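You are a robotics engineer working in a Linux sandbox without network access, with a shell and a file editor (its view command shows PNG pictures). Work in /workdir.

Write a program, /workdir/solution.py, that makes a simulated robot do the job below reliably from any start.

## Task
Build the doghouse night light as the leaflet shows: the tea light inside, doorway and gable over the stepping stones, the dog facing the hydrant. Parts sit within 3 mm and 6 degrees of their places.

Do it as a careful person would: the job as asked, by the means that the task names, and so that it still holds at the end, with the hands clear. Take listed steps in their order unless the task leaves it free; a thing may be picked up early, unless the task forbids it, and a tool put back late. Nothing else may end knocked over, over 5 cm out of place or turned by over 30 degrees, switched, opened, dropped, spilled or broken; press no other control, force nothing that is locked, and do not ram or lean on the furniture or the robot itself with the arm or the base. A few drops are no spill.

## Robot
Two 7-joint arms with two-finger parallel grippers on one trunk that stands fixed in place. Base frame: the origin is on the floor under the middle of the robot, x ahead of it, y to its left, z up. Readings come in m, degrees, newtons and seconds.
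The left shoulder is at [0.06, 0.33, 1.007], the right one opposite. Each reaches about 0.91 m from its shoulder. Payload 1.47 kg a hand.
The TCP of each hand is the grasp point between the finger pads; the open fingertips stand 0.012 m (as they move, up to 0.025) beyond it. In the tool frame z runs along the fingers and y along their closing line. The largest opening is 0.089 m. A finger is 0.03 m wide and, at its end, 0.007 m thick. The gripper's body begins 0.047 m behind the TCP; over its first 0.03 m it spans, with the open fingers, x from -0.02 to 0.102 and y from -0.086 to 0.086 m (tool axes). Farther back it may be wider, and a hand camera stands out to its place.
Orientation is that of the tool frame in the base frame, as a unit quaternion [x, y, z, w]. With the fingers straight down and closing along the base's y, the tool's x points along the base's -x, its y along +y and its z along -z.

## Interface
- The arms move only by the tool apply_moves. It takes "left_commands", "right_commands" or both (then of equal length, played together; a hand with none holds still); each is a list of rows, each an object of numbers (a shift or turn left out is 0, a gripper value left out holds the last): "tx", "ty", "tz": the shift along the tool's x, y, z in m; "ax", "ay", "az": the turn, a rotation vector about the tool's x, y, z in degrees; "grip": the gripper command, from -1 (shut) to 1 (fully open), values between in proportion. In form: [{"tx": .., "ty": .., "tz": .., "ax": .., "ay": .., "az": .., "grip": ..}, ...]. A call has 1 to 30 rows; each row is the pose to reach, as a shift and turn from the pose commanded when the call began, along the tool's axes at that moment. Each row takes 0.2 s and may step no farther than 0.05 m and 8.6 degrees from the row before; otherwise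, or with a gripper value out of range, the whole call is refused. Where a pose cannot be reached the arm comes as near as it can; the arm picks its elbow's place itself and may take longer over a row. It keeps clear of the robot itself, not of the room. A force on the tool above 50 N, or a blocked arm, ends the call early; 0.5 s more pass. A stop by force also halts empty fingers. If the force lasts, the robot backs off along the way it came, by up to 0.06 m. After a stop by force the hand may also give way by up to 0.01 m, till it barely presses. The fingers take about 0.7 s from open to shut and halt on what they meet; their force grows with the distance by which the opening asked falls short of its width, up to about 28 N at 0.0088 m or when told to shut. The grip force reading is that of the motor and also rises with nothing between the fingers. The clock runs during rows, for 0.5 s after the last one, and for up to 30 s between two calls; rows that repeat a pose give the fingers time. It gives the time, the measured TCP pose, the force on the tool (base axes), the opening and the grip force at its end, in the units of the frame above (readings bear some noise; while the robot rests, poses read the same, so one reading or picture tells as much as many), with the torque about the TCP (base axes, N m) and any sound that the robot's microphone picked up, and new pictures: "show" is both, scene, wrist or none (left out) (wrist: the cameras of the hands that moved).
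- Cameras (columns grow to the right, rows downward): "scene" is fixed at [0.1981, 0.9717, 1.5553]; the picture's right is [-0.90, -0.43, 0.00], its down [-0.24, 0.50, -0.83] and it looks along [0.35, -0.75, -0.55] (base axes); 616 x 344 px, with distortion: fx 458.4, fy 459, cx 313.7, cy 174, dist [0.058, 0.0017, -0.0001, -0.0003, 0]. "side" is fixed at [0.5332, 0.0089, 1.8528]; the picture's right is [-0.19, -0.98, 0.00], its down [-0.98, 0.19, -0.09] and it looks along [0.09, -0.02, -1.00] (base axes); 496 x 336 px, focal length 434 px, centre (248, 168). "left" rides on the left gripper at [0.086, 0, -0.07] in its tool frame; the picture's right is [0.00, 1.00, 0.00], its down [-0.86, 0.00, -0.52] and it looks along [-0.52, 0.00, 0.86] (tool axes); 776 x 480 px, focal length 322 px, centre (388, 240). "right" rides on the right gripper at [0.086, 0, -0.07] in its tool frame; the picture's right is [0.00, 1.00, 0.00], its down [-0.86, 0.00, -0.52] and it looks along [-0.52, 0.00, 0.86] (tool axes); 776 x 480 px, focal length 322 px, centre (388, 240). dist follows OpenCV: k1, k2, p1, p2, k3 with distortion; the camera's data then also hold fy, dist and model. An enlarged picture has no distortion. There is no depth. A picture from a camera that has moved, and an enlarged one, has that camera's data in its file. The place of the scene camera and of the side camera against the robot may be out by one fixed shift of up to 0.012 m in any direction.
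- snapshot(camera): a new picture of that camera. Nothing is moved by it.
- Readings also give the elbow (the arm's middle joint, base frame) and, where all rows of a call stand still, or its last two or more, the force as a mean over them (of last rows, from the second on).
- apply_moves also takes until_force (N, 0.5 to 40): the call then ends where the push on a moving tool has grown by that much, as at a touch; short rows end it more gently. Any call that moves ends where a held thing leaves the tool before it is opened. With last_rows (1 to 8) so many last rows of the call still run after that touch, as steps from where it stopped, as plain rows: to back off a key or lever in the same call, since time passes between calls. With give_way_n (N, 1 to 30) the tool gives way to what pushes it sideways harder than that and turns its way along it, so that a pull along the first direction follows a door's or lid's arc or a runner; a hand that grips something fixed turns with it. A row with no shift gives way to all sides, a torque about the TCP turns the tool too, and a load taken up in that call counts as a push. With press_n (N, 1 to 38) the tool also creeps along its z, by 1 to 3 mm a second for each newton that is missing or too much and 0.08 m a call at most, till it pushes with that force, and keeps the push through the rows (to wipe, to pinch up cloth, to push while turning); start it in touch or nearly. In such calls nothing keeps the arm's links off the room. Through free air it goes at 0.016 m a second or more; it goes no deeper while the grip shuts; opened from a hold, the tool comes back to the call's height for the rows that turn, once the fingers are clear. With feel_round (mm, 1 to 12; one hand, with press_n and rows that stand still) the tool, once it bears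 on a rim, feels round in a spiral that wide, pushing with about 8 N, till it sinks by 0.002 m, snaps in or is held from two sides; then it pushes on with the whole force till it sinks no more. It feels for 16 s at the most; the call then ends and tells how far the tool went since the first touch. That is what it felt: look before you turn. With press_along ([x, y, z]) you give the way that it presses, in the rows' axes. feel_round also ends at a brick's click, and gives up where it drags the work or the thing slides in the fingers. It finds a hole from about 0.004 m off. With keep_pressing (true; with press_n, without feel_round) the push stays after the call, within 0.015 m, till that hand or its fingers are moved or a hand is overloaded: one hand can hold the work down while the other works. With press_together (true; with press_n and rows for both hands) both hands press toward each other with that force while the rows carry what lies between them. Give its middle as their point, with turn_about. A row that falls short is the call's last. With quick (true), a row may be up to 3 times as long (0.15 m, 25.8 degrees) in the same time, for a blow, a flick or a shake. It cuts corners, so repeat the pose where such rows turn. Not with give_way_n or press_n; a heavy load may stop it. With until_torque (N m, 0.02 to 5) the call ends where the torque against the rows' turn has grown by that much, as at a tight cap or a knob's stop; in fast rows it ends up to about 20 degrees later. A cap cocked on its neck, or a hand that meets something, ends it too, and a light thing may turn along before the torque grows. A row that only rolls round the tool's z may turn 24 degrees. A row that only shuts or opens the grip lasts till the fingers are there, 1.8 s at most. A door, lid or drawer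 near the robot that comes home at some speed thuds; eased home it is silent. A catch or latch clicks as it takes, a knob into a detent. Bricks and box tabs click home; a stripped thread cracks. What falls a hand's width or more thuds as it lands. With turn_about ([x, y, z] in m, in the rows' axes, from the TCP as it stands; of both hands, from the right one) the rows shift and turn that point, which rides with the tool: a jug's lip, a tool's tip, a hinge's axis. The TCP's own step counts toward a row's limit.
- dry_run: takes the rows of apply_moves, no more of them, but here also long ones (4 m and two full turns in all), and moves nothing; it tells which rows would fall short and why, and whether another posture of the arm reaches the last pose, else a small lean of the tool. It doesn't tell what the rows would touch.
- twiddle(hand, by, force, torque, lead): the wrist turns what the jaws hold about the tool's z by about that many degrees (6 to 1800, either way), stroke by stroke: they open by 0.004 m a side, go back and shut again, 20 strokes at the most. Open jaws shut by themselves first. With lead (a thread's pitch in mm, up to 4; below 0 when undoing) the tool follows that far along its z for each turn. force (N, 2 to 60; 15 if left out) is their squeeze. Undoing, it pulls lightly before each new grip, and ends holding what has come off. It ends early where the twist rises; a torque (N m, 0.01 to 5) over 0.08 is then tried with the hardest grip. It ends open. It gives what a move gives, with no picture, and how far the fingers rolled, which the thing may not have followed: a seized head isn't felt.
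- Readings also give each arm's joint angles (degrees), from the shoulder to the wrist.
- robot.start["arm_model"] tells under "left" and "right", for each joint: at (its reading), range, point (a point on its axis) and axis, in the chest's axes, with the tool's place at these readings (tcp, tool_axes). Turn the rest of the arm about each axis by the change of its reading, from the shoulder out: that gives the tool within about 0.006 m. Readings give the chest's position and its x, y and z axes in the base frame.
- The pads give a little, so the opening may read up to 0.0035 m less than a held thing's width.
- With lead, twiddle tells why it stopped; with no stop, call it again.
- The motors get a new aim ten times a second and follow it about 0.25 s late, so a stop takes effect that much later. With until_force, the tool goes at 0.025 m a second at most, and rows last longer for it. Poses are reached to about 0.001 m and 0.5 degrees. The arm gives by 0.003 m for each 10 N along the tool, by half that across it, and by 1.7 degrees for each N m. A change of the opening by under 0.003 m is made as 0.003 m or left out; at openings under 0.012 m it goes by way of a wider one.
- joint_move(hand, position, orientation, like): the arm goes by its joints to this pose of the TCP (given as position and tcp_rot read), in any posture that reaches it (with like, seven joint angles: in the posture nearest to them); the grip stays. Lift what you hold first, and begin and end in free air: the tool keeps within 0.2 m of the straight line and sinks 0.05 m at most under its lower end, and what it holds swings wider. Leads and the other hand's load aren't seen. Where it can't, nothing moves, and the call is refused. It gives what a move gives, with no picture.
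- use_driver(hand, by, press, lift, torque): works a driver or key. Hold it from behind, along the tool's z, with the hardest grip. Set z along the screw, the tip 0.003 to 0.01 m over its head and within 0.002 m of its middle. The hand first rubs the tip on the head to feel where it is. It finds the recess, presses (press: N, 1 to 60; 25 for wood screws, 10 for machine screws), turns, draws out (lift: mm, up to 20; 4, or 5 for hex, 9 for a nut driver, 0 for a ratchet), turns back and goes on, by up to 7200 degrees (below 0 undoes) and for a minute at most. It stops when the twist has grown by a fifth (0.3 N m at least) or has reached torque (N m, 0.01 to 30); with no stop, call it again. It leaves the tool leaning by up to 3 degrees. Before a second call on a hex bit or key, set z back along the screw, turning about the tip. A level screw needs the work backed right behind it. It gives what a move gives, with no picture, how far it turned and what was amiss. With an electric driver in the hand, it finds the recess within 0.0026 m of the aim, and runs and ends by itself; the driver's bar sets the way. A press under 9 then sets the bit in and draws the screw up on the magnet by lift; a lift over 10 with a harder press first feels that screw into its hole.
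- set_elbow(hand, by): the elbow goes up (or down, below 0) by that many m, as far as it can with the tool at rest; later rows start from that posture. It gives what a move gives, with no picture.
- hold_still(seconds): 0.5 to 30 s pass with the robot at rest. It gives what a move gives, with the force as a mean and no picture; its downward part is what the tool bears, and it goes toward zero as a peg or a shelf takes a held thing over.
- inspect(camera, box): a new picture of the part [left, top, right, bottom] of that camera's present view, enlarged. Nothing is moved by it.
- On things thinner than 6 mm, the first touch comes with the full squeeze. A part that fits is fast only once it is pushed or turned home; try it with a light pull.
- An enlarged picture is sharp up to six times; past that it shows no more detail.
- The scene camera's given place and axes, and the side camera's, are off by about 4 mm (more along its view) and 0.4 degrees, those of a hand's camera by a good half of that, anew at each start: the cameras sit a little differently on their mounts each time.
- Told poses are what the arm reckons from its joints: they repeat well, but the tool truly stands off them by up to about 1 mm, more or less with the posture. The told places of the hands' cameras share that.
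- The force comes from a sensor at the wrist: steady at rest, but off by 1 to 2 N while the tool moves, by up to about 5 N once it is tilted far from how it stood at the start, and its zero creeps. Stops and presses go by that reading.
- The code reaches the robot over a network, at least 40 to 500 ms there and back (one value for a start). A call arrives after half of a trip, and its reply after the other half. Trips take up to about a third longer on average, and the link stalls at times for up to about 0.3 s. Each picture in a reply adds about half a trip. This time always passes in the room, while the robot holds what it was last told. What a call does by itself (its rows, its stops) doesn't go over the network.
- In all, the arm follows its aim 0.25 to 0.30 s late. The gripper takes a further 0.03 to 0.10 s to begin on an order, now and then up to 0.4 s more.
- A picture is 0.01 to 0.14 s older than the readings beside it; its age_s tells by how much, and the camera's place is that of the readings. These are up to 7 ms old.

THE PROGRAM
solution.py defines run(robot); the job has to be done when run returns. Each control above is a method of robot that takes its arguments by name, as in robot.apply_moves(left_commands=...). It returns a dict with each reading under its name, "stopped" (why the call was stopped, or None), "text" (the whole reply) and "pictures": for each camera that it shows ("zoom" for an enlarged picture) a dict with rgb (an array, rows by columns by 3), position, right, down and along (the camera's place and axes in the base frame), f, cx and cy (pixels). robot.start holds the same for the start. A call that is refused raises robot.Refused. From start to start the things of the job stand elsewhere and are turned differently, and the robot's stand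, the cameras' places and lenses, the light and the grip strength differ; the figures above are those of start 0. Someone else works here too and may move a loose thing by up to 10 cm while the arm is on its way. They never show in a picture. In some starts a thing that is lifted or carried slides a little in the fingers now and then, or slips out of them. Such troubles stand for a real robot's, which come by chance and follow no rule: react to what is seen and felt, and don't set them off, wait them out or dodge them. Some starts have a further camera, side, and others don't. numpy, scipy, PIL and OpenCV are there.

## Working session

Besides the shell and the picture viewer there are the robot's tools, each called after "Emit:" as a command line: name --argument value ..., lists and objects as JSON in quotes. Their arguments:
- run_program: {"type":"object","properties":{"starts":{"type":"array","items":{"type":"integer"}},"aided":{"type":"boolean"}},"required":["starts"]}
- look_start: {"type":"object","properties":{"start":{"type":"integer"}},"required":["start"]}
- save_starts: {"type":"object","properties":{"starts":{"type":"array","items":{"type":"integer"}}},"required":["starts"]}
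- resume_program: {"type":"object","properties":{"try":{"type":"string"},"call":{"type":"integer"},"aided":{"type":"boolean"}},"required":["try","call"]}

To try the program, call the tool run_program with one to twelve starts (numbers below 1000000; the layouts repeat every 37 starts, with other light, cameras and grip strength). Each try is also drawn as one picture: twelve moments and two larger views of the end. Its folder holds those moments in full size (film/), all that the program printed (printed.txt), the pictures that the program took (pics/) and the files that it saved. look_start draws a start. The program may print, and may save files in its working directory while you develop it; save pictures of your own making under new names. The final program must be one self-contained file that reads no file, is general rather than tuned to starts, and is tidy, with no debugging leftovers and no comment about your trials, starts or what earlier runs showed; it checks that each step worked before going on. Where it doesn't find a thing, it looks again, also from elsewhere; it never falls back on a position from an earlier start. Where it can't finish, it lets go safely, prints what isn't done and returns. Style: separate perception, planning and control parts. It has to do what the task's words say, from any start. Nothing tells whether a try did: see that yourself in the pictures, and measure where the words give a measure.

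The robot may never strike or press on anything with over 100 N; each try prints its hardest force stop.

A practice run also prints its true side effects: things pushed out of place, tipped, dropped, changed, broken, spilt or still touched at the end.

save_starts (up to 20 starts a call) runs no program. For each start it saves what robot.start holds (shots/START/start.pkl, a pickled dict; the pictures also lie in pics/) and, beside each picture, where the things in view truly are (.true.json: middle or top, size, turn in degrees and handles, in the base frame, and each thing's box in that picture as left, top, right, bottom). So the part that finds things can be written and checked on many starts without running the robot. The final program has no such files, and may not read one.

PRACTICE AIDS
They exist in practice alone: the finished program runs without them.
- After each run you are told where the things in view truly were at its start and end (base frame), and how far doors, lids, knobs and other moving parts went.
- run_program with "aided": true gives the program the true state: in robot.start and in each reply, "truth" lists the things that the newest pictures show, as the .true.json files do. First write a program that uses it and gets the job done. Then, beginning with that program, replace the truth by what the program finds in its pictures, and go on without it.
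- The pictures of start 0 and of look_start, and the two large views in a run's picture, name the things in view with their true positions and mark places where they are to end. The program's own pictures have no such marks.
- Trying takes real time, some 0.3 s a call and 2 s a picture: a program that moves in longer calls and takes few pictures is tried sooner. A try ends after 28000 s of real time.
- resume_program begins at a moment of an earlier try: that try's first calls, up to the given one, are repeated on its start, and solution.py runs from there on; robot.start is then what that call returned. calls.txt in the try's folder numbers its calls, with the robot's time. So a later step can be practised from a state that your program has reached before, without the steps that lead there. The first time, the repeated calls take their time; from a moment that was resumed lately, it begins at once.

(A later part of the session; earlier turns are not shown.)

```bash
cd /workdir && ls runs/014_start2 runs/014_start2/film && grep -vE "sweep|park| open " runs/014_start2/log.txt | cut -c1-210 | head -150
```

```text
runs/014_start2:
calls.txt
film
film.png
log.txt
pics
printed.txt
rec.pkl
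solution.py

runs/014_start2/film:
00_0s.png
01_28s.png
02_70s.png
03_126s.png
04_189s.png
05_237s.png
06_340s.png
07_427s.png
08_591s.png
09_733s.png
10_960s.png
11_1044s.png
[28 70s] calibrate {'left': ('(0.16 1.33 -2.20 | -0.28 -0.11 -0.02)', array([-0.02,  0.  ,  0.03], dtype=float32)), 'right': ('(0.83 1.81 0.66 | -0.04 0.00 -0.18)', array([ 0.03, -0.03, -0.24], dtype=float32))}
[28 70s] search 16s [('roof', ([191, -388, 0], 2, np.float64(0.75))), ('tea light', ([19, -504, -11], 1, np.float64(0.84))), ('tree', ([-112, -266, -3], 90, np.float64(0.72))), ('hydrant', ([-74, -467, 5], 0, n
[32 109s] study tea light 2 [18, -504, -11] tilt 2 moved 0.1 2deg credit 0.83
[36 118s] study fence post 2 [129, -65, 5] tilt 0 moved 0.2 0deg credit 0.91
[40 126s] study fence post 2 [132, -157, 5] tilt 0 moved 0.2 0deg credit 0.93
[44 136s] study roof 2 [191, -388, 0] tilt 3 moved 0.9 0deg credit 0.96
[49 151s] study tree 2 [-112, -266, -3] tilt 90 moved 0.3 0deg credit 0.88
[53 163s] study dog 2 [97, 61, 4] tilt 2 moved 0.8 2deg credit 0.83
[57 174s] study hydrant 2 [-74, -467, 4] tilt 0 moved 0.3 6deg credit 0.86
[57 174s] TAKE tea light right at [18, -504, -11] w38 lean 2/0 cost 5.5 -> seat [-2, 3, -4]
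[60 181s]   review [('tea light', '(0.84 -0.14 0.53 | -0.19 -0.04 -0.30) 0.93')] cam (-1.54 -0.94 -0.56 | -0.01 -0.11 0.09)
[68 200s]   held True d (-0.17 -1.01 -0.91 | 0.36 -0.23 -0.00) credit 0.79 cams ['(-1.27 -1.52 -0.81 | 0.08 -0.06 0.01)', '(-0.43 0.15 -0.02 | -0.02 -0.03 -0.02)'] 0.1s
[70 206s]    cmd right 9 {'until_force': 5.0} False F [-1.2 -0.6  3.1] None
[74 210s]   seated True arm said (0.15 -0.07 -0.34 | -0.05 0.01 0.14) seen (0.54 0.53 -0.19 | -0.37 -1.61 -0.42) credit 0.91
[74 210s] TAKE house post right at [95, -195, 23] w18 lean 15/15 cost 3.0 -> seat [35, 40, 0]
[77 216s]   review [('house post', '(0.03 0.81 -0.37 | -0.85 0.08 0.15) 0.91'), ('house post', '(-0.14 1.75 -0.64 | 0.01 0.24 0.41) 0.89'), ('fence post', '(0.82 0.77 0.37 | 0.39 -0.52 0.63) 0.87')] cam (-1.84 
[85 235s]   held True d (-0.90 0.70 -0.27 | 0.97 -0.18 -0.37) credit 0.92 cams ['(-2.04 -0.64 -0.25 | 0.06 -0.01 -0.02)', '(0.54 -0.07 -0.72 | -0.02 -0.01 0.04)'] 0.2s
[87 241s]    cmd right 14 {'until_force': 5.0} False F [-0.6 -0.8  3.1] None
[91 245s]   seated True arm said (0.07 -0.08 0.39 | -0.04 0.39 0.01) seen (-0.06 0.03 0.12 | -0.02 0.04 -0.09) credit 0.92
[91 245s] TAKE house post right at [95, -243, 22] w18 lean 0/0 cost 2.5 -> seat [-40, 40, 0]
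[93 250s]   review [('house post', '(0.09 0.26 -0.76 | -0.07 -0.08 -0.29) 0.87'), ('house post', '(-0.07 1.24 -0.60 | -0.16 0.22 0.11) 0.73')] cam (-1.93 0.18 0.68 | -0.03 -0.04 -0.02)
[102 272s]   held True d (-0.13 -0.55 0.27 | 0.63 0.01 -0.22) credit 0.91 cams ['(-1.04 -1.57 -0.93 | 0.06 -0.01 0.02)', '(0.37 0.33 -0.70 | -0.01 -0.03 0.09)'] 0.2s
[104 279s]    cmd right 14 {'until_force': 5.0} False F [-1.6 -0.8  4.3] None
[108 283s]   seated True arm said (0.53 -0.28 0.16 | -0.05 0.01 -0.25) seen (0.26 -0.13 0.04 | 0.03 0.03 -0.40) credit 0.93
[108 283s] TAKE house post right at [95, -294, 22] w18 lean 0/0 cost 2.3 -> seat [35, -35, 0]
[110 288s]   review [('house post', '(0.20 -0.48 0.02 | 0.05 0.35 0.06) 0.90'), ('house post', '(0.27 0.47 -0.44 | -0.14 0.47 0.65) 0.89')] cam (-1.60 -3.14 -1.51 | -0.24 0.05 0.01)
[118 307s]   held True d (0.66 -0.56 0.69 | -0.31 -0.08 0.16) credit 0.92 cams ['(-0.93 -1.58 -1.13 | 0.06 0.02 0.00)', '(0.82 -0.11 -0.12 | -0.13 0.02 0.06)'] 0.3s
[121 310s]   held True d (-0.24 -0.06 -0.26 | 0.14 0.02 0.07) credit 0.92 cams ['(-0.95 -1.62 -1.06 | 0.04 0.02 0.01)', '(0.89 -0.03 -0.11 | -0.13 0.02 0.06)'] 0.3s
[123 316s]    cmd right 14 {'until_force': 5.0} False F [-0.3 -0.2  0.4] stopped in row 14 (right hand): the force on the tool changed by as much as was asked; the commanded pose now lies on the row's line, as 
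[127 320s]   seated True arm said (-0.11 -0.35 0.13 | -0.20 -0.37 -0.01) seen (0.12 -0.16 0.18 | 0.03 0.05 0.05) credit 0.94
[127 320s] TAKE house post right at [96, -345, 23] w18 lean 0/0 cost 2.4 -> seat [-40, -35, 0]
[129 326s]   review [('house post', '(-0.00 -0.72 -0.32 | -0.06 -0.09 -0.59) 0.88'), ('roof', '(0.00 0.00 0.00 | 0.00 0.00 0.00) 0.68')] cam (-1.11 -2.48 -1.08 | -0.02 0.09 0.05)
[138 350s]   held True d (0.14 -0.30 -0.00 | 0.12 -0.22 0.06) credit 0.92 cams ['(-0.84 -1.41 -0.95 | 0.08 0.01 0.01)', '(0.32 -0.16 -0.13 | -0.14 0.07 0.09)'] 0.3s
[140 357s]    cmd right 14 {'until_force': 5.0} False F [-0.4  0.3  0.2] stopped in row 14 (right hand): the force on the tool changed by as much as was asked; the commanded pose now lies on the row's line, as 
[144 361s]   seated True arm said (0.21 -0.11 0.35 | -0.23 0.01 0.03) seen (0.12 -0.02 0.08 | 0.01 0.05 0.17) credit 0.90
[144 361s] TAKE window wall left at [90, 150, 14] w5 lean 0/0 cost 2.4 -> seat [35, 2, 0]
[147 369s]   review [('window wall', '(-0.23 -0.00 -0.70 | -0.02 -0.58 -0.18) 0.97'), ('dog', '(0.08 -0.15 -0.12 | 0.90 0.32 0.53) 0.73')] cam (0.50 -0.22 -0.04 | -0.00 0.06 0.08)
[156 391s]   held True d (0.22 -0.20 0.82 | -0.02 0.56 -0.14) credit 0.92 cams ['(0.43 -0.16 -0.21 | -0.07 0.05 0.05)', '(-1.19 -1.25 -1.57 | -0.00 0.05 -0.01)'] 0.3s
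[159 404s]    cmd left 10 {'until_force': 5.0} False F [-0.4  0.1  0.6] stopped in row 10 (left hand): the force on the tool changed by as much as was asked; the commanded pose now lies on the row's line, as fa
[163 408s]   seated True arm said (-0.36 -0.34 0.14 | 0.33 -0.01 -0.01) seen (-0.65 -0.34 0.14 | -0.03 -0.14 -0.02) credit 0.83
[163 408s] TAKE window wall left at [90, 245, 14] w5 lean 0/0 cost 2.1 -> seat [-2, 40, 0]
[165 413s]   review [('window wall', '(-0.40 -0.01 -0.74 | 0.03 -0.96 -0.13) 0.96')] cam (0.44 -0.08 0.14 | -0.02 0.02 0.07)
[172 427s]   held True d (-0.13 0.63 0.05 | -0.02 0.71 0.15) credit 0.72 cams ['(-0.17 -0.18 -0.56 | 0.01 0.05 0.02)', '(-1.24 -1.26 -1.39 | 0.00 0.04 0.01)'] 0.3s
[175 439s]    cmd left 10 {'until_force': 5.0} False F [-0.2 -0.1  0.3] stopped in row 10 (left hand): the force on the tool changed by as much as was asked; the commanded pose now lies on the row's line, as fa
[179 444s]   seated True arm said (-0.70 0.56 0.20 | 0.25 0.09 -0.29) seen (-0.44 0.47 0.27 | -0.07 0.01 -0.22) credit 0.79
[179 444s] TAKE window wall left at [90, 340, 14] w5 lean 0/0 cost 2.3 -> seat [-2, -35, 0]
[181 450s]   review [('window wall', '(-0.36 0.04 -0.67 | 0.13 -0.55 -0.06) 0.96')] cam (0.76 -0.36 -0.07 | -0.03 -0.02 0.02)
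[190 474s]   held True d (-0.24 0.48 0.72 | 0.04 0.45 0.06) credit 0.75 cams ['(-0.21 -0.27 -0.41 | 0.01 0.03 0.04)', '(-1.67 -0.82 0.09 | 0.00 -0.01 -0.04)'] 0.3s
[193 486s]    cmd left 10 {'until_force': 5.0} False F [-0.3  0.1  0.5] stopped in row 10 (left hand): the force on the tool changed by as much as was asked; the commanded pose now lies on the row's line, as fa
[197 490s]   seated True arm said (0.67 -0.77 0.61 | -0.13 -0.17 -0.32) seen (0.63 -0.10 0.22 | 0.21 0.17 -0.10) credit 0.70
[197 490s] TAKE doorway wall left at [5, 150, 14] w5 lean 0/0 cost 2.0 -> seat [-40, 3, 0]
[199 497s]   review [('doorway wall', '(-0.02 0.25 -0.15 | 0.11 -0.13 0.01) 1.00')] cam (0.60 -0.86 -0.57 | -0.13 0.08 0.04)
[207 512s]   held True d (0.39 -0.05 0.17 | 0.09 0.37 -0.01) credit 0.94 cams ['(0.54 -0.34 -0.33 | -0.09 0.08 0.05)', '(-1.33 -0.78 -0.01 | 0.03 -0.03 -0.05)'] 0.3s
[210 524s]    cmd left 10 {'until_force': 5.0} False F [-0.2 -0.2  0.4] stopped in row 10 (left hand): the force on the tool changed by as much as was asked; the commanded pose now lies on the row's line, as fa
[214 528s]   seated True arm said (0.86 -0.27 0.58 | 0.16 -0.27 0.39) seen (0.85 -0.10 0.18 | -0.08 -0.05 0.35) credit 0.96
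[214 528s] TAKE fence post left at [129, -65, 5] w18 lean 15/15 cost 3.3 -> seat [35, -110, 0]
[217 536s]   review [('fence post', '(-0.31 -0.07 -0.51 | -0.13 0.27 -0.22) 0.93')] cam (0.41 -0.25 -0.17 | 0.08 -0.05 -0.02)
[226 558s]   held True d (0.63 -0.88 -0.04 | 0.23 0.14 -0.06) credit 0.87 cams ['(0.42 -0.28 -0.96 | 0.05 -0.09 0.02)', '(-0.24 -0.84 0.19 | 0.04 0.00 -0.02)'] 0.2s
[228 564s]    cmd left 14 {'until_force': 5.0} False F [0.1 0.2 0.3] stopped in row 9 (left hand): the force on the tool changed by as much as was asked; the commanded pose now lies on the row's line, as far al
[233 574s]   held True d (0.06 0.41 -0.40 | -0.13 0.11 -0.06) credit 0.93 cams ['(0.44 -0.43 -1.15 | 0.05 -0.06 0.02)', '(-1.19 -0.98 -1.72 | 0.12 -0.06 -0.05)'] 0.2s
[235 580s]    cmd left 14 {'until_force': 6.0} False F [-1.6  1.2  4.4] None
[239 584s]   seated True arm said (-0.14 0.04 0.19 | 0.17 -0.10 0.22) seen (0.06 0.07 0.02 | 0.05 -0.00 0.01) credit 0.94
[239 584s] TAKE fence post right at [132, -156, 5] w18 lean 1/0 cost 2.7 -> seat [-40, -110, 0]
[242 596s]   review [('fence post', '(-0.97 -0.87 -0.27 | -0.28 0.84 -0.57) 0.90')] cam (0.03 -1.22 -0.72 | 0.01 -0.00 0.08)
[250 613s]   held True d (0.51 -0.69 -0.25 | -0.22 -0.30 -0.10) credit 0.88 cams ['(-0.13 -1.10 -0.14 | -0.00 0.01 -0.00)', '(0.59 0.45 -0.30 | 0.01 0.02 0.05)'] 0.2s
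[252 619s]    cmd right 14 {'until_force': 5.0} False F [-1.6 -1.   3.2] None
[256 623s]   seated True arm said (0.20 0.19 -0.09 | 0.18 -0.13 -0.27) seen (0.14 0.07 0.14 | 0.06 0.01 0.12) credit 0.89
[256 623s] TAKE picket fence right at [-85, 150, -1] w5 lean 0/0 cost 2.5 -> seat [35, -73, 0]
[260 635s]   review [('picket fence', '(0.15 0.06 -0.41 | 0.12 -0.18 -0.06) 0.93')] cam (0.01 -1.16 0.10 | 0.05 -0.03 0.00)
[268 653s]   held True d (-0.22 -0.72 0.30 | -0.18 0.50 0.22) credit 0.60 cams ['(0.04 -0.88 -0.34 | -0.01 0.01 -0.03)', '(-0.18 -0.44 0.45 | 0.05 0.03 -0.03)'] 1.5s
[271 667s]    cmd right 10 {'until_force': 5.0} False F [-0.1 -0.1 -0.4] stopped in row 10 (right hand): the force on the tool changed by as much as was asked; the commanded pose now lies on the row's line, as 
[275 671s]   seated True arm said (0.54 -0.42 0.22 | 0.21 -0.12 -0.09) seen (0.46 -0.60 -0.00 | -0.83 -0.14 -0.32) credit 0.72
[275 671s] TAKE picket fence left at [5, 245, -1] w5 lean 0/0 cost 2.7 -> seat [-40, -72, 0]
[279 682s]   review [('picket fence', '(-0.29 -0.08 0.02 | -0.19 -0.12 0.12) 0.94')] cam (0.40 -0.15 0.38 | -0.09 0.08 0.02)
[288 705s]   held True d (0.41 -0.17 -0.36 | -0.12 0.17 0.03) credit 0.62 cams ['(0.35 -0.22 -0.28 | -0.08 0.08 0.05)', '(-1.11 -1.66 -1.44 | -0.08 0.04 0.01)'] 0.4s
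[291 718s]    cmd left 10 {'until_force': 5.0} False F [-0.3 -0.1  0.6] stopped in row 10 (left hand): the force on the tool changed by as much as was asked; the commanded pose now lies on the row's line, as fa
[295 722s]   seated True arm said (0.57 -0.35 0.27 | -0.05 -0.16 0.10) seen (0.01 -0.38 -0.02 | -0.44 0.10 0.05) credit 0.82
[295 722s] TAKE picket fence left at [5, 340, -1] w5 lean 0/0 cost 2.8 -> seat [-2, -110, 0]
[297 728s]   review [('picket fence', '(-0.16 -0.02 -0.21 | -0.13 -0.30 0.18) 0.92')] cam (0.75 -0.16 -0.27 | -0.03 0.11 0.05)
[306 752s]   held True d (0.03 0.80 -0.07 | -0.15 0.14 0.08) credit 0.91 cams ['(0.15 -0.38 -0.46 | 0.01 0.02 0.05)', '(-0.08 -0.91 0.24 | -0.00 0.03 -0.01)'] 0.3s
[308 762s]    cmd left 25 {'until_force': 5.0} False F [-0.4 -0.1  0.8] stopped in row 25 (left hand): the force on the tool changed by as much as was asked; the commanded pose now lies on the row's line, as fa
[312 766s]   seated True arm said (0.15 -0.24 0.11 | 0.12 0.22 -0.39) seen (0.28 -0.43 0.01 | -0.52 -0.02 -0.27) credit 0.94
[312 766s] TAKE roof right at [191, -388, 0] w16 lean 13/15 cost 4.2 -> seat [-2, 2, 66]
[315 774s]   review [('roof', '(-0.58 -0.36 -0.33 | -0.00 0.15 -0.21) 0.93')] cam (0.21 -2.57 -0.42 | 0.04 0.03 0.00)
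[324 797s]   held True d (-0.56 0.25 0.32 | -0.07 0.21 -0.14) credit 0.97 cams ['(-0.79 -1.37 -0.50 | 0.09 0.02 0.03)', '(0.45 0.01 -0.40 | -0.02 0.04 0.12)'] 0.4s
[330 806s]   seated True arm said (-0.05 -0.69 -0.02 | -0.12 0.04 -0.03) seen (0.06 -0.69 0.02 | -0.07 0.07 -0.09) credit 0.96
[330 806s] TAKE bone sign left at [-85, 340, 1] w12 lean 0/0 cost 2.8 -> seat [-2, 3, 119]
[333 813s]   review [('bone sign', '(-0.41 0.17 -0.69 | -0.30 0.51 -0.28) 0.84')] cam (0.74 -0.36 0.23 | -0.03 0.01 0.02)
[342 835s]   held True d (0.62 -0.18 0.00 | -0.02 -0.13 0.03) credit 0.80 cams ['(0.21 -0.19 -0.29 | -0.06 0.10 0.06)', '(-1.17 -1.28 -0.95 | 0.04 0.05 -0.01)'] 0.4s
[344 842s]    cmd left 13 {'until_force': 5.0} False F [-1.4  0.6  3.6] None
[348 846s]   seated True arm said (-0.06 -0.31 0.08 | 0.09 0.11 -0.05) seen (0.23 -0.25 0.31 | -0.06 -0.01 0.09) credit 0.85
[348 846s] TAKE tree right at [-112, -266, -3] w34 lean 60/30 cost 11.0 -> seat [-2, -79, 0]
[351 855s]   review [('tree', '(0.60 -0.55 -1.28 | 0.15 -0.18 0.10) 0.90')] cam (0.44 -1.46 -0.17 | 0.07 0.08 -0.01)
[361 881s]   held True d (-1.38 -1.29 0.54 | -0.76 0.34 -0.83) credit 0.65 cams ['(-1.61 -1.04 -0.91 | 0.04 -0.03 -0.01)', '(0.82 0.03 0.19 | 0.10 -0.03 0.01)'] 0.4s
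[363 888s]    cmd right 13 {'until_force': 5.0} False F [ 0.  -0.2 -0.5] stopped in row 13 (right hand): the force on the tool changed by as much as was asked; the commanded pose now lies on the row's line, as 
[367 892s]   seated True arm said (0.04 0.31 0.17 | 0.04 -0.03 0.15) seen (-0.02 0.35 0.31 | 0.13 0.22 -1.08) credit 0.58
[367 892s] TAKE dog left at [97, 61, 4] w14 lean 2/0 cost 3.2 -> rack [-85, 245, -5]
[370 902s]   review [('dog', '(0.56 0.08 0.44 | -1.15 -1.65 -0.72) 0.78')] cam (0.53 -0.48 -0.39 | -0.06 0.04 0.05)
[378 919s]   held True d (-0.26 0.19 -0.00 | 0.10 -0.46 -0.17) credit 0.61 cams ['(0.74 0.20 0.31 | -0.04 0.01 0.04)', '(-1.91 -0.73 -0.11 | 0.09 -0.03 -0.03)'] 0.2s
[380 925s]    cmd left 13 {'until_force': 5.0} False F [-0.5  0.   0.3] stopped in row 13 (left hand): the force on the tool changed by as much as was asked; the commanded pose now lies on the row's line, as fa
[384 929s]   seated True arm said (0.23 0.14 0.51 | 0.02 -0.16 0.19) seen (0.57 0.06 0.48 | -0.03 -0.78 0.46) credit 0.71
[384 929s] TAKE dog left at [-85, 241, 8] w14 lean 1/0 cost 3.1 -> seat [-75, -60, 0]
[387 939s]   review [('dog', '(-0.35 -0.03 0.13 | -0.13 0.78 -0.03) 0.74')] cam (0.61 -0.18 0.29 | -0.04 -0.00 0.03)
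[395 960s]   held True d (-0.14 -0.33 -1.01 | -0.28 0.90 -0.40) credit 0.61 cams ['(0.20 -0.15 -0.50 | -0.06 0.17 0.11)', '(-1.27 -1.22 -1.33 | 0.05 0.09 -0.09)'] 0.4s
[397 965s]    cmd left 13 {'until_force': 5.0} False F [-0.9  0.2 -0.1] stopped in row 9 (left hand): the force on the tool changed by as much as was asked; the commanded pose now lies on the row's line, as far
[402 978s]   held True d (1.15 0.63 0.17 | -0.14 -1.33 1.08) credit 0.66 cams ['(0.35 -0.53 -0.31 | -0.07 0.18 0.11)', '(0.55 -1.08 -0.40 | -0.03 -0.25 -0.04)'] 0.4s
[404 984s]    cmd left 13 {'until_force': 6.0} False F [0.1 0.1 0.2] stopped in row 13 (left hand): the force on the tool changed by as much as was asked; the commanded pose now lies on the row's line, as far a
[408 988s]   seated True arm said (0.39 0.34 0.63 | -0.18 0.41 -0.13) seen (0.55 -0.08 0.34 | -0.03 -1.08 -0.93) credit 0.68
[408 988s] TAKE hydrant right at [-74, -467, 4] w20 lean 15/15 cost 7.3 -> seat [-75, -120, 0]
[412 1004s]   review [('hydrant', '(0.16 0.08 -0.30 | -0.34 -0.09 0.67) 0.78')] cam (-0.12 -1.36 -0.83 | 0.04 -0.08 0.00)
[420 1023s]   held True d (-0.12 0.28 0.14 | 0.76 -1.75 -1.25) credit 0.86 cams ['(-1.37 -1.02 -0.21 | 0.04 -0.08 -0.09)', '(0.60 0.11 -0.36 | 0.06 -0.01 -0.06)'] 0.4s
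[422 1030s]    cmd right 13 {'until_force': 5.0} False F [-0.2  0.  -0.5] stopped in row 13 (right hand): the force on the tool changed by as much as was asked; the commanded pose now lies on the row's line, as
[426 1034s]   seated True arm said (0.13 -0.42 0.18 | 0.18 -0.03 0.20) seen (0.22 -0.36 0.20 | -0.09 -0.02 -0.17) credit 0.82
```

```bash
cd /workdir && grep -vE "sweep|park| open " runs/014_start3/log.txt | cut -c1-260 | tail -48
```

```text
[251 638s] TAKE picket fence right at [-85, 150, -1] w5 lean 0/0 cost 2.3 -> seat [35, -73, 0]
[255 651s]   review [('picket fence', '(0.18 0.04 -0.22 | 0.12 -0.13 0.02) 0.96')] cam (-0.10 -1.67 0.19 | 0.08 0.06 0.01)
[263 670s]   held True d (-0.38 -0.07 0.03 | -0.50 0.48 0.28) credit 0.57 cams ['(-0.46 -1.61 -0.22 | -0.05 0.14 -0.02)', '(-0.66 -0.75 -0.01 | -0.01 -0.11 -0.04)'] 1.9s
[266 684s]    cmd right 10 {'until_force': 5.0} False F [ 0.1 -0.3  0.7] stopped in row 10 (right hand): the force on the tool changed by as much as was asked; the commanded pose now lies on the row's line, as far along as 
[270 689s]   seated True arm said (0.21 -0.62 0.05 | 0.04 0.01 -0.14) seen (0.28 0.06 -0.01 | -0.34 -0.12 -0.30) credit 0.68
[270 689s] TAKE picket fence left at [5, 245, -1] w5 lean 1/0 cost 3.1 -> seat [-40, -72, 0]
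[273 699s]   review [('picket fence', '(-0.13 -0.07 -0.07 | -0.19 -0.29 0.11) 0.91')] cam (-0.38 -0.15 0.31 | -0.05 0.13 0.01)
[277 707s]    cmd left 10 {'until_force': 15} False F [-0.1 -0.4  0.6] stopped in row 7 (left hand): the held thing left the tool; the commanded pose is now the measured one
[277 707s] TROUBLE stopped in row 7 (left hand): the held thing left the tool; the commanded pose is now the measured one
[277 707s] RECOVER
[284 724s] search 1s [('picket fence', ([5, 245, -1], 1, np.float64(0.75)))]
[289 742s] study picket fence 2 [5, 245, -1] tilt 0 moved 0.3 1deg credit 0.78
[289 742s] TAKE picket fence left at [5, 245, -1] w5 lean 15/15 cost 3.1 -> seat [-40, -72, 0]
[292 749s]   review [('picket fence', '(0.16 0.11 0.21 | 0.03 -0.22 -0.06) 0.98')] cam (-0.20 -0.31 0.56 | -0.06 0.12 0.04)
[300 768s]   held True d (-0.47 -0.95 0.08 | 0.13 0.59 -0.29) credit 0.61 cams ['(-0.01 0.43 -0.03 | 0.01 0.10 0.07)', '(-0.52 -1.61 1.21 | -0.07 0.06 0.04)'] 0.4s
[303 771s]   held True d (-0.03 -0.03 0.17 | -0.07 -0.07 0.01) credit 0.67 cams ['(0.02 0.37 -0.03 | 0.01 0.10 0.08)', '(-0.61 -1.53 1.22 | -0.06 0.06 0.04)'] 0.3s
[306 783s]    cmd left 10 {'until_force': 5.0} False F [ 0.2 -0.6  1. ] stopped in row 9 (left hand): the force on the tool changed by as much as was asked; the commanded pose now lies on the row's line, as far along as th
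[307 786s]    cmd left 7 {'until_force': 11.0} False F [-0.1 -0.4  1. ] stopped in row 7 (left hand): the force on the tool changed by as much as was asked; the commanded pose now lies on the row's line, as far along as th
[312 799s]   held True d (0.01 0.32 -4.41 | -0.37 -0.10 0.36) credit 0.64 cams ['(-0.12 0.41 -0.15 | 0.00 0.09 0.09)', '(1.40 -0.87 0.53 | 0.13 0.03 -0.05)'] 0.4s
[315 811s]    cmd left 10 {'until_force': 6.0} False F [-0.6 -0.1  3.9] None
[319 816s]   seated True arm said (0.53 0.03 0.18 | -0.19 0.02 -0.08) seen (0.82 -0.57 0.05 | -0.20 -0.13 -0.20) credit 0.81
[319 816s] TAKE picket fence left at [5, 340, -1] w5 lean 0/0 cost 2.7 -> seat [-2, -110, 0]
[321 822s]   review [('picket fence', '(-0.16 -0.08 -0.08 | -0.21 -0.18 0.14) 0.91')] cam (0.33 -0.29 0.39 | -0.02 0.13 0.07)
[327 841s]    cmd left 23 {} False F [ 0.  -0.2  0.2] stopped in row 11 (left hand): the held thing left the tool; the commanded pose is now the measured one
[328 843s] TROUBLE the left arm was stopped on its way: stopped in row 11 (left hand): the held thing left the tool; the commanded pose is now the measured one
[328 843s] RECOVER
[334 859s] search 1s [('picket fence', ([48, 141, -17], 90, np.float64(0.86)))]
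[339 878s] study picket fence 2 [48, 141, -18] tilt 90 moved 0.1 0deg credit 0.87
[339 878s] TROUBLE no way to get one to its place
[339 878s] RECOVER
[344 896s] study picket fence 2 [48, 141, -18] tilt 90 moved 0.1 0deg credit 0.85
[344 896s] TROUBLE no way to get one to its place
[344 896s] RECOVER
[348 909s] study picket fence 2 [48, 140, -18] tilt 90 moved 0.2 0deg credit 0.93
[348 909s] TROUBLE no way to get one to its place
[348 909s] RECOVER
[352 923s] study picket fence 2 [48, 141, -18] tilt 90 moved 0.2 0deg credit 0.85
[352 923s] TROUBLE no way to get one to its place
[352 923s] RECOVER
[356 936s] study picket fence 2 [48, 141, -17] tilt 90 moved 0.2 0deg credit 0.89
[356 936s] TROUBLE no way to get one to its place
[356 936s] RECOVER
[360 948s] study picket fence 2 [48, 141, -17] tilt 90 moved 0.3 0deg credit 0.87
[360 948s] TROUBLE no way to get one to its place
[360 948s] RECOVER
[364 961s] study picket fence 2 [48, 141, -17] tilt 90 moved 0.3 0deg credit 0.92
[364 961s] TROUBLE no way to get one to its place
[364 961s] RECOVER
```

```bash
cd /workdir && cat src/h_plan.py src/c_kit.py
```

```text
# ======================================================================
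# Planning: grips, and the way of a part to its seat
# ======================================================================

STAND_OFF = 45 * MM
HOVER = 10 * MM


@dataclass(eq=False)
class Grip:
    """The tool's pose in the frame of a part, the width between the jaws, and how poor the hold is."""
    tool: np.ndarray
    width: float
    flaw: float


class Approach:
    """One attitude of the hand at a site of a part; its grips differ in where the pads lie."""

    def __init__(self, kind, site, side, lean):
        self.kind, self.site = kind, site
        axis = side * site.axis
        self.attitude = turn(axis, lean) @ pose(rotation=np.column_stack([np.cross(axis, -Z), axis, -Z]))
        self.tool = moved(self.attitude, site.patch.mean(0) * MM) @ shift(z=-15 * MM)
        self.flaw = site.flaw + min((lean / 35) ** 2, 6)

    def grips(self):
        weights = np.array(list(itertools.product(np.linspace(1 / 24, 23 / 24, 12), repeat=3)))
        corners = self.site.patch * MM @ self.attitude[:3, :3]
        patch = corners[0] + weights @ (corners[[4, 2, 1]] - corners[0])
        width, grips = self.site.width * MM, []
        hand = hand_shape(width + 1.2 * MM)
        for bite, aside in itertools.product(np.array((21, 16, 12, 8, 5, 3.2)) * MM, np.array((0, 6, -6, 12, -12)) * MM):
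            tip = patch[:, 2].min() + bite
            bitten = patch[patch[:, 2] < tip]
            middle = np.mean([bitten[:, 0].mean(), patch[:, 0].mean()]) + aside
            held = bitten[np.abs(bitten[:, 0] - middle) < 14 * MM][:, ::2]
            if len(held) > 10 and tip < patch[:, 2].max() + 9 * MM:
                tool = self.attitude @ shift(middle, patch[:, 1].mean(), tip - fingertip(width))
                if not collides(Body(hand, tool), [Body(self.kind.shape, np.eye(4))], 0.0):
                    spread = np.sqrt(held.var(0).sum()) + 0.3 * MM
                    grips.append(Grip(tool, width, 12 * MM / spread + abs(held[:, 0].mean() - middle) / (8 * MM)))
        return sorted(grips, key=lambda grip: grip.flaw)


@functools.lru_cache(maxsize=None)
def approaches(kind):
    return [Approach(kind, site, side, lean) for site in kind.sites for side in (1, -1)
            for lean in range(-150, 151, 15)]


def finger_room(tool, width, depth, obstacles, tight=False):
    """The opening with which the hand can come to a part, and go off with or without it; or None."""
    shut, margin = hand_shape(width), 0.0 if tight else 1.3 * MM
    if any(collides(Body(shut, moved(tool, rise * Z)), obstacles, margin)
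           for rise in np.arange(0, depth + HOVER, 12 * MM)):
        return None
    for opening in width + np.array((14, 8)) * MM:
        if not any(collides(Body(hand_shape(opening), tool @ shift(z=-back)), obstacles, margin + 0.04 * back)
                   for back in np.linspace(0, STAND_OFF, 4)):
            return opening
    return None


def postures_at(arm, tool, depth, obstacles):
    """The arm's postures at a part, standing off from it and hovering with it; None if one is out of reach."""
    q, met = arm.chain.solve([tool])
    others, also = arm.chain.solve([tool @ shift(z=-STAND_OFF), moved(tool, (depth + HOVER + 0.01) * Z)], near=q[0])
    q = np.vstack([q, others])
    return q if met.all() and also.all() and links_clear(arm, q, obstacles).all() else None


@dataclass
class Transfer:
    """An arm takes a part with a grip and brings it to a seat, in one of the turns in which it fits."""
    arm: object
    part: Part
    grip: Grip
    seat: Seat
    symmetry: np.ndarray
    cost: float
    manner: tuple = None


class Planner:
    """Finds the next transfer that brings one part nearer to a seat."""

    def __init__(self, scene, arms, part, ignored=()):
        self.scene, self.arms, self.part = scene, arms, part
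        self.obstacles = scene.obstacles(part, *ignored)
        self.movable = scene.loose(part, *ignored)
        self.approaches = approaches(part.kind)
        self.reach = functools.lru_cache(maxsize=None)(self._reach)
        self.room = functools.lru_cache(maxsize=None)(self._room)

    def toward(self, goal):
        """Straight to the goal if one grip suits both ends; else by way of a rack, or of a place on the mat."""
        here = self.scene.seat_of(self.part)
        if self.is_pinned(here) or not self.is_free(goal):
            return None
        direct = self.transfer(here, goal)
        if direct and direct.cost < 22:
            return direct
        racks = [(rack, onward) for rack in self.free_racks() for onward in [self.transfer(rack, goal)] if onward]
        routes = [(first.cost + onward.cost + 4, first) for rack, onward in racks
                  for first in [self.transfer(here, rack)] if first]
        routes += [(direct.cost, direct)] if direct else []
        if not routes and self.can_take(here):
            routes = self.by_the_mat(here, [(goal, 0.0)] + [(rack, onward.cost + 4) for rack, onward in racks])
        return min(routes, key=lambda route: route[0], default=(0, None))[1]

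    def aside(self):
        """A transfer that takes the part out of the way."""
        here = self.scene.seat_of(self.part)
        if not self.can_take(here):
            return None
        places = itertools.chain(self.free_racks(), self.resting_places(self.part.T, apart=0.09))
        return next(filter(None, (self.transfer(here, place) for place in places)), None)

    def refuges(self, grip):
        """Yields transfers that put down a part that is already held with this grip."""
        for place in itertools.chain(self.free_racks(), self.resting_places(self.part.T)):
            for symmetry in self.part.kind.symmetries if place.depth else [np.eye(4)]:
                tool = place.T @ symmetry @ grip.tool
                if (postures_at(self.arms[0], tool, place.depth, self.obstacles) is not None
                        and finger_room(tool, grip.width, place.depth, self.obstacles)):
                    yield Transfer(self.arms[0], self.part, grip, place, symmetry, 0.0)
                    break

    def by_the_mat(self, here, ends):
        routes = []
        for place in self.resting_places(self.part.T):
            first = self.transfer(here, place)
            if first:
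                routes += [(first.cost + onward.cost + rest, first) for end, rest in ends
                           for onward in [self.transfer(place, end)] if onward]
            if len(routes) > 5:
                break
        return routes

    def free_racks(self):
        racks = [s for s in self.scene.racks if s.kind is self.part.kind and not s.engages(self.part.T)]
        return sorted(filter(self.is_free, racks), key=lambda seat: gap(seat.T, self.part.T)[0])

    def is_free(self, seat):
        return not any(collides(Body(self.part.shape, moved(seat.T, rise * Z)), self.movable, MM)
                       for rise in np.arange(0, seat.depth + HOVER, 0.01))

    def is_pinned(self, here):
        """Whether another part lies on this one."""
        return any(collides(Body(self.part.shape, moved(here.T, rise * Z)), self.movable, -MM)
                   for rise in np.arange(0.006, 0.03, 0.006))

    def can_take(self, here):
        return any(self.room(here, 0, grip) for arm in self.arms
                   for a in np.flatnonzero(np.isfinite(self.reach(arm, here, 0)[0]))
                   for grip in self.approaches[a].grips)

    def resting_places(self, T, apart=0.0):
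        """Yields seats on free spots of the mat or table, with the part on the side that is nearest to down."""
        shape, tray = self.part.shape, self.scene.tray
        sides = [X, -X, Y, -Y] + [Z] * self.part.kind.stands
        up = T[:3, :3] @ max(sides, key=lambda side: T[2, :3] @ side + (side is Z))
        attitude = align(up, Z)[:3, :3] @ T[:3, :3]
        spots = np.vstack([self.scene.grid((-135, 105), (-445, 375), [MAT_TOP], 15),
                           self.scene.grid((165, 210), (-445, 375), [TABLE_TOP], 15)])
        room = np.min([o.distance(spots + 0.012 * Z) for o in self.obstacles if o not in (tray, self.scene.table)], 0)
        room = np.minimum(room, tray.shape.piece_distances(carry(inverse(tray.T), spots + 0.012 * Z))[:, 2:].min(1))
        distance = np.linalg.norm(spots - T[:3, 3], axis=1)
        reach = np.min([np.linalg.norm((spots - arm.chain.shoulder)[:, :2], axis=1) for arm in self.arms], 0)
        merit = np.minimum(room - shape.radius, 0.03) - 0.03 * distance - 0.15 * np.abs(reach - 0.54)
        merit[(room < shape.radius) | (distance < apart)] = -np.inf
        for _ in range(6):
            if not np.isfinite(merit.max()):
                return
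            spot = spots[merit.argmax()]
            merit[np.linalg.norm(spots - spot, axis=1) < 0.07] = -np.inf
            for yaw in (0, 90, -90, 45, -45, 135, -135, 180):
                place = posed(shape, (turn(Z, yaw)[:3, :3] @ attitude)[None], spot)[0]
                place[2, 3] = spot[2] - (shape.corners @ place[2, :3]).min()
                yield Seat(self.part.kind, tray, inverse(tray.T) @ place, 0.0)

    def transfer(self, source, target):
        """The cheapest transfer from one seat to another, or None."""
        options, symmetries = [], self.part.kind.symmetries if target.depth else [np.eye(4)]
        for arm in self.arms:
            taking, taking_q = self.reach(arm, source, 0)
            for k in range(len(symmetries) if np.isfinite(taking).any() else 0):
                leaving, leaving_q = self.reach(arm, target, k)
                cost = taking + leaving + 0.3 * (travel_cost(arm.q, taking_q) + travel_cost(taking_q, leaving_q))
                options += [(cost[a] + self.approaches[a].flaw + 3 * self.part.failures[arm, a], arm, a, k)
                            for a in np.flatnonzero(np.isfinite(cost))]
        best = None
        for cost, arm, a, k in sorted(options, key=lambda option: option[0]):
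            if best and cost + 1 > best.cost:
                break
            for grip in self.approaches[a].grips:
                if best and cost + grip.flaw > best.cost:
                    break
                if self.room(source, 0, grip) and self.room(target, k, grip):
                    ends = [(source.T, source.depth), (target.T @ symmetries[k], target.depth)]
                    if all(postures_at(arm, T @ grip.tool, depth, self.obstacles) is not None for T, depth in ends):
                        best = Transfer(arm, self.part, grip, target, symmetries[k], cost + grip.flaw, (arm, a))
                    break
        return best

    def _reach(self, arm, seat, k):
        """For each approach to the part in a seat: its cost to the arm (infinite if out of reach) and its posture."""
        tools = seat.T @ self.part.kind.symmetries[k] @ np.array([a.tool for a in self.approaches])
        cost, q = np.full(len(tools), np.inf), np.zeros((len(tools), 7))
        steep = np.flatnonzero((tools[:, 2, 2] < -0.3) & (np.abs(tools[:, 2, 1]) < 0.75))
        if len(steep):
            q[steep], met = arm.chain.solve(tools[steep])
            cost[steep[met]] = (strain(q) + 3 * (1 + tools[:, 2, 2]) + 4 * np.abs(tools[:, 2, 1]))[steep[met]]
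        return cost, q

    def _room(self, seat, k, grip):
        tool = seat.T @ self.part.kind.symmetries[k] @ grip.tool
        return finger_room(tool, grip.width, seat.depth, self.obstacles)


def next_transfer(scene, arms, parts, seat):
    """The next transfer that serves to get one of these parts into a seat; it may be one that clears the way."""
    options = list(filter(None, (Planner(scene, arms, part).toward(seat) for part in parts)))
    if options:
        return min(options, key=lambda transfer: transfer.cost + 100 * (transfer.seat is not seat))
    for part in parts:
        def hindrance(other):
            return min(other.distance(np.array([part.middle, seat.T[:3, 3]])))

        neighbours = sorted((p for p in scene.loose(part) if hindrance(p) < 0.1), key=hindrance)
        for ignored in [[p] for p in neighbours] + [neighbours] * (len(neighbours) > 1):
            if Planner(scene, arms, part, ignored).toward(seat):
                transfer = next(filter(None, (Planner(scene, arms, p).aside() for p in ignored)), None)
                if transfer:
                    return transfer
    return None


# ======================================================================
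# The kit. Plate and tray have their origin in the middle of the house, level with
# the plate's top; the stepping stones lie toward -x. A part has its origin where
# it is seated, and z up.
# ======================================================================

PITCH = 75.0
HOUSE_HOLES = [(x * PITCH / 2, y * PITCH / 2) for y in (1, -1) for x in (1, -1)]
FENCE_HOLES = [(x * PITCH / 2, -1.5 * PITCH) for x in (1, -1)]
TREE_HOLE, HYDRANT_HOLE, DOG_SLOT = (0.0, -81.5), (-72.5, -122.5), (-72.5, -62.5)
MAT_TOP, TABLE_TOP, RACK_TOP = -20.0, -31.0, -5.0
PLATE_HEIGHT = 0.771
TRAY_FROM_PLATE = shift(2.5 * MM, -2.5 * MM)
ROUND_PEG = lathe((2.5, -12), (4, -10), (4, 0), corners=14)


def plate_shape():
    rims = [oblong(x, y, 4.87, 4.87) for x, y in HOUSE_HOLES + FENCE_HOLES]
    rims += [oval(0, 0, 19.75, corners=40), oval(*TREE_HOLE, 4.4), oval(*HYDRANT_HOLE, 4.4),
             oblong(*DOG_SLOT, 4.4, 11.35)]
    board, recess = box((-92.4, 59.5), (-142.4, 67.5), (-18.0, 0.0)), lathe((19.75, -1), (19.75, 0), corners=40)
    return Shape([(board, "grass"), (recess, "wood")], [on_top(rim, 0.0) for rim in rims], spacing=2.0)


def table_shape():
    return Shape([(box((-212.0, 600.0), 700.0, (TABLE_TOP - 60, TABLE_TOP)), "table")], spacing=50.0)


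def tray_shape():
    height = (MAT_TOP, RACK_TOP)
    racks = [box((x - 11, x + 11), (105.0, 390.0), height) for x in (90, 5, -85)]
    racks += [box((80.0, 110.4), (-465.2, -175.7), height), box((-10.0, 20.0), (-445.0, -335.0), height)]
    rims = [oblong(95, y, 4.9, 4.9) for y in (-395, -445)] + [oval(5, y, 4.4) for y in (-357, -423)]
    board, mat = (box((-165.0, 135.0), (-475.0, 405.0), (low, MAT_TOP)) for low in (TABLE_TOP, MAT_TOP - 0.3))
    return Shape([(board, "wood"), (mat, "mat")] + [(rack, "wood", 0.3) for rack in racks],
                 [on_top(rim, RACK_TOP) for rim in rims + [oblong(-85, 245, 4.4, 11.4)]], spacing=4.0)


def post_shape(height, colour):
    bars = [box(x, y, (0.0, height)) for x in ((-9, -3), (3, 9)) for y in ((-9, -3), (3, 9))]
    return Shape([(bar, colour, 0.8) for bar in bars]
                 + [(box(4.5, 4.5, (0.0, height)), colour), (peg(4.5, 4.5, 14), "wood")])


def wall_shape():
    outline = [(s * x, z) for s in (1, -1) for x, z in ((30.5, 0), (32.5, 3), (32.5, 62), (30.5, 65))]
    return Shape([(slab(outline, 2.5), "white", 0.6)],
                 [on_side(oval(0, 32.5, 11.2), y) for y in (2.5, -2.5)], spacing=2.0)


def doorway_shape():
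    outlines = [[(s * x, z) for x, z in half] for s in (1, -1) for half in (
        ((16, 0), (30.5, 0), (32.5, 3), (32.5, 62), (30.5, 65), (16, 65)),
        ((16, 30), (14.8, 36.1), (16, 65), (14.8, 65)), ((14.8, 36.1), (11.3, 41.3), (11.3, 65), (14.8, 65)),
        ((11.3, 41.3), (6.1, 44.8), (6.1, 65), (11.3, 65)), ((6.1, 44.8), (0, 46), (0, 65), (6.1, 65)))]
    return Shape([(slab(outline, 2.5), "blue", 0.6) for outline in outlines], spacing=2.0)


def fence_shape():
    pickets = [slab([(x - 5, 0), (x + 5, 0), (x + 5, 29.5), (x, 34.3), (x - 5, 29.5)], 2.5)
               for x in np.linspace(-27.5, 27.5, 5)]
    rails = [box(30, 1.5, z) for z in ((5, 10), (20, 25))]
    return Shape([(p, "white", 0.6) for p in pickets] + [(r, "white") for r in rails], spacing=2.0)


def roof_shape():
    slopes = [slab([(s * 54.2, 0), (s * 49.6, 0), (s * 8, 31.3), (s * 8, 35.1)], 51) for s in (1, -1)]
    gable = slab([(-47, 0), (47, 0), (8, 31.5), (-8, 31.5)], 46.8)
    plug = [peg(33.5, 27.4, 7), peg(27.4, 33.5, 7)]
    return Shape([(p, "red", 0.3) for p in slopes + [box(8, 52, (31.5, 53))]]
                 + [(gable, "white")] + [(p, "wood") for p in plug],
                 [on_top(oblong(0, 0, 4.4, 4.4), 53)], spacing=3.0)


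def bone_shape():
    knobs = [slab(oval(x, z, 6.5, corners=14), 6) for x in (-21, 21) for z in (4.5, 13.5)]
    return Shape([(p, "cream", 0.5) for p in knobs + [box(21, 6, (0, 18))]] + [(peg(4, 4, 12), "wood")])


def tea_light_shape():
    return Shape([(lathe((19, 0), (19, 18), corners=32), "white", 1.2),
                  (lathe((2.5, 18), (4.2, 26), (3, 31), (0.7, 38), corners=12), "flame")])


def hydrant_shape():
    nozzles = [carry(turn(Z, a) @ turn(Y, 90), lathe((3.5, 0), (3.5, length), corners=10)) + (0, 0, 17)
               for a, length in ((90, 10), (180, 10.5), (270, 10))]
    body = [lathe((9.6, 0), (9.6, 3)), lathe((8, 3), (8, 25)),
            lathe((9.6, 25), (8.8, 28), (6, 33)), lathe((2, 33), (2, 36.5), corners=10)]
    return Shape([(p, "yellow") for p in body + nozzles] + [(ROUND_PEG, "wood")], spacing=1.2)


def tree_shape():
    crown = lathe((12, 22), (17, 28), (17, 46), (12, 60), (3, 71.5))
    return Shape([(crown, "leaf"), (lathe((7, 0), (5.5, 22), corners=14), "bark"), (ROUND_PEG, "wood")])


def dog_shape():
    trunk = [(-19.6, 13.5), (-17.6, 11.5), (16, 11.5), (18.5, 14.5), (18.5, 22), (16, 24.8), (-17.2, 24.8), (-19.6, 22.5)]
    head = [(11.3, 23.5), (18, 21.7), (32, 27.3), (32, 30.3), (20, 37.3), (13.2, 36.8), (11.3, 35.3)]
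    tail = [(-20, 21.3), (-16, 23.8), (-24, 34), (-26.6, 32.6)]
    ear = [(10.8, 25), (13.5, 22.6), (16.6, 25.5), (16.6, 35.8), (11.4, 35.8)]
    fur = [slab(head, 6.2), slab(tail, 2.5), box((-19.2, -13), 6.2, (3, 12.5)), box((9.6, 16), 6.2, (3, 12.5))]
    return Shape([(slab(trunk, 6.8), "fur", 2.2)] + [(p, "fur", 0.8) for p in fur]
                 + [(slab(ear, 7), "bark", 0.4), (box((30.5, 33), 3.2, (27, 31)), "bark", 0.5),
                    (box(22.9, 7, (0, 3.3)), "leaf", 0.6), (peg(11, 4, 12), "wood")])


def leaflet_shape():
    sheet = carry(turn(Y, 30), box((0, 3), 210, (0, 298))) + (0, 0, 4)
    return Shape([(sheet, "white"), (box((0, 190), 210, (0, 3)), "white")], spacing=8.0)


@dataclass(eq=False)
class Site:
    """Where jaws get a hold: their closing axis, their width (mm) and the patch (a flat box) that they press."""
    axis: np.ndarray
    width: float
    patch: np.ndarray
    flaw: float = 0.0


@dataclass(eq=False)
class Kind:
    """folds: in how many turns about z the part is the same. twirls: turns in which it only looks alike."""
    name: str
    shape: Shape
    folds: int
    sites: list
    twirls: tuple = ()
    stands: bool = False

    @property
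    def symmetries(self):
        return [turn(Z, 360 * k / self.folds) for k in range(self.folds)]


def sites_round(width, heights, flaw=0.0):
    return [Site(direction(a, 0), width, carry(turn(Z, a), box(0, 2, heights)), flaw) for a in range(0, 180, 30)]


def post_kind(name, height, colour):
    sites = [Site(X, 18, box(0, 9, (0, height))), Site(Y, 18, box(9, 0, (0, height)))]
    return Kind(name, post_shape(height, colour), 4, sites, twirls=(0, 30, 60))


def panel_kind(name, shape, face, edge):
    sites = [Site(Y, 5, box(face[0], 0, face[1])), Site(X, 65, box(0, 2.5, edge), flaw=4)]
    return Kind(name, shape, 2, sites)


ROUND = 12
TEA_LIGHT = Kind("tea light", tea_light_shape(), ROUND, sites_round(38, (1, 17)), stands=True)
HOUSE_POST = post_kind("house post", 66, "bark")
FENCE_POST = post_kind("fence post", 36, "wood")
WALL = panel_kind("window wall", wall_shape(), (25, (44, 65)), (20, 62))
DOORWAY = panel_kind("doorway wall", doorway_shape(), (25, (46, 65)), (20, 62))
FENCE = panel_kind("picket fence", fence_shape(), (19, (10, 31)), (14, 29))
ROOF = Kind("roof", roof_shape(), 2, [Site(X, 16, box(0, 22, (35, 53)))], stands=True)
BONE = Kind("bone sign", bone_shape(), 2, [Site(Y, 12, box(20, 0, (0, 18))), Site(X, 55, box(0, 5, (4, 14)), 4)])
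TREE = Kind("tree", tree_shape(), ROUND, sites_round(34, (28, 46)))
HYDRANT = Kind("hydrant", hydrant_shape(), 1, [Site(Y, 20, box(5, 0, (13, 27))), Site(X, 20, box(0, 5, (13, 27)), 1),
                                               *sites_round(21, (13, 27), 4)],
               twirls=tuple(range(0, 360, 30)))
DOG = Kind("dog", dog_shape(), 1, [Site(Y, 14, box((-18, 17), 0, (12, 25))),
                                   Site(X, 59.6, box((3.1, 3.3), 3, (26, 33)), flaw=6)])


def at(x, y, z=0.0, yaw=0.0):
    """A pose from millimetres and degrees."""
    return shift(x * MM, y * MM, z * MM) @ turn(Z, yaw)


# The leaflet's steps: the kind of part, its pose on the plate, and how far (mm) it slides in.
HALF = PITCH / 2
STEPS = [
    (TEA_LIGHT, at(0, 0, -4), 4),
    *[(HOUSE_POST, at(x, y), 14) for x, y in HOUSE_HOLES],
    (WALL, at(HALF, 0, yaw=90), 66), (WALL, at(0, HALF), 66), (WALL, at(0, -HALF), 66),
    (DOORWAY, at(-HALF, 0, yaw=90), 66),
    *[(FENCE_POST, at(x, y), 14) for x, y in FENCE_HOLES],
    (FENCE, at(HALF, -PITCH, yaw=90), 66), (FENCE, at(-HALF, -PITCH, yaw=90), 66), (FENCE, at(0, -3 * HALF), 36),
    (ROOF, at(0, 0, 66, yaw=90), 7),
    (BONE, at(0, 0, 119, yaw=90), 12),
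    (TREE, at(*TREE_HOLE), 12), (DOG, at(*DOG_SLOT, yaw=-90), 12), (HYDRANT, at(*HYDRANT_HOLE), 12),
]

# The seats in the tray's racks, in the same form, and the parts that come standing in them.
RACK_SEATS = [
    *[(HOUSE_POST, at(95, y, RACK_TOP + 2), 12) for y in (-195, -245, -295, -345)],
    *[(FENCE_POST, at(95, y, RACK_TOP + 2), 12) for y in (-395, -445)],
    *[(WALL, at(90, y, -18.3, 90), 13.3) for y in (150, 245, 340)], (DOORWAY, at(5, 150, -18.3, 90), 13.3),
    *[(FENCE, at(x, y, -18.3, 90), 13.3) for x, y in ((5, 245), (5, 340), (-85, 150))],
    (BONE, at(-85, 340, RACK_TOP + 2, 90), 10),
    *[(DOG, at(-85, 245, RACK_TOP, yaw), 12) for yaw in (90, -90)],
    *[(kind, at(5, y, RACK_TOP, yaw), 12) for y in (-357, -423)
      for kind, yaw in ((TREE, 0), (HYDRANT, 0), (HYDRANT, 120), (HYDRANT, 240))],
]
RACKED = (HOUSE_POST, WALL, DOORWAY, FENCE, BONE)
```

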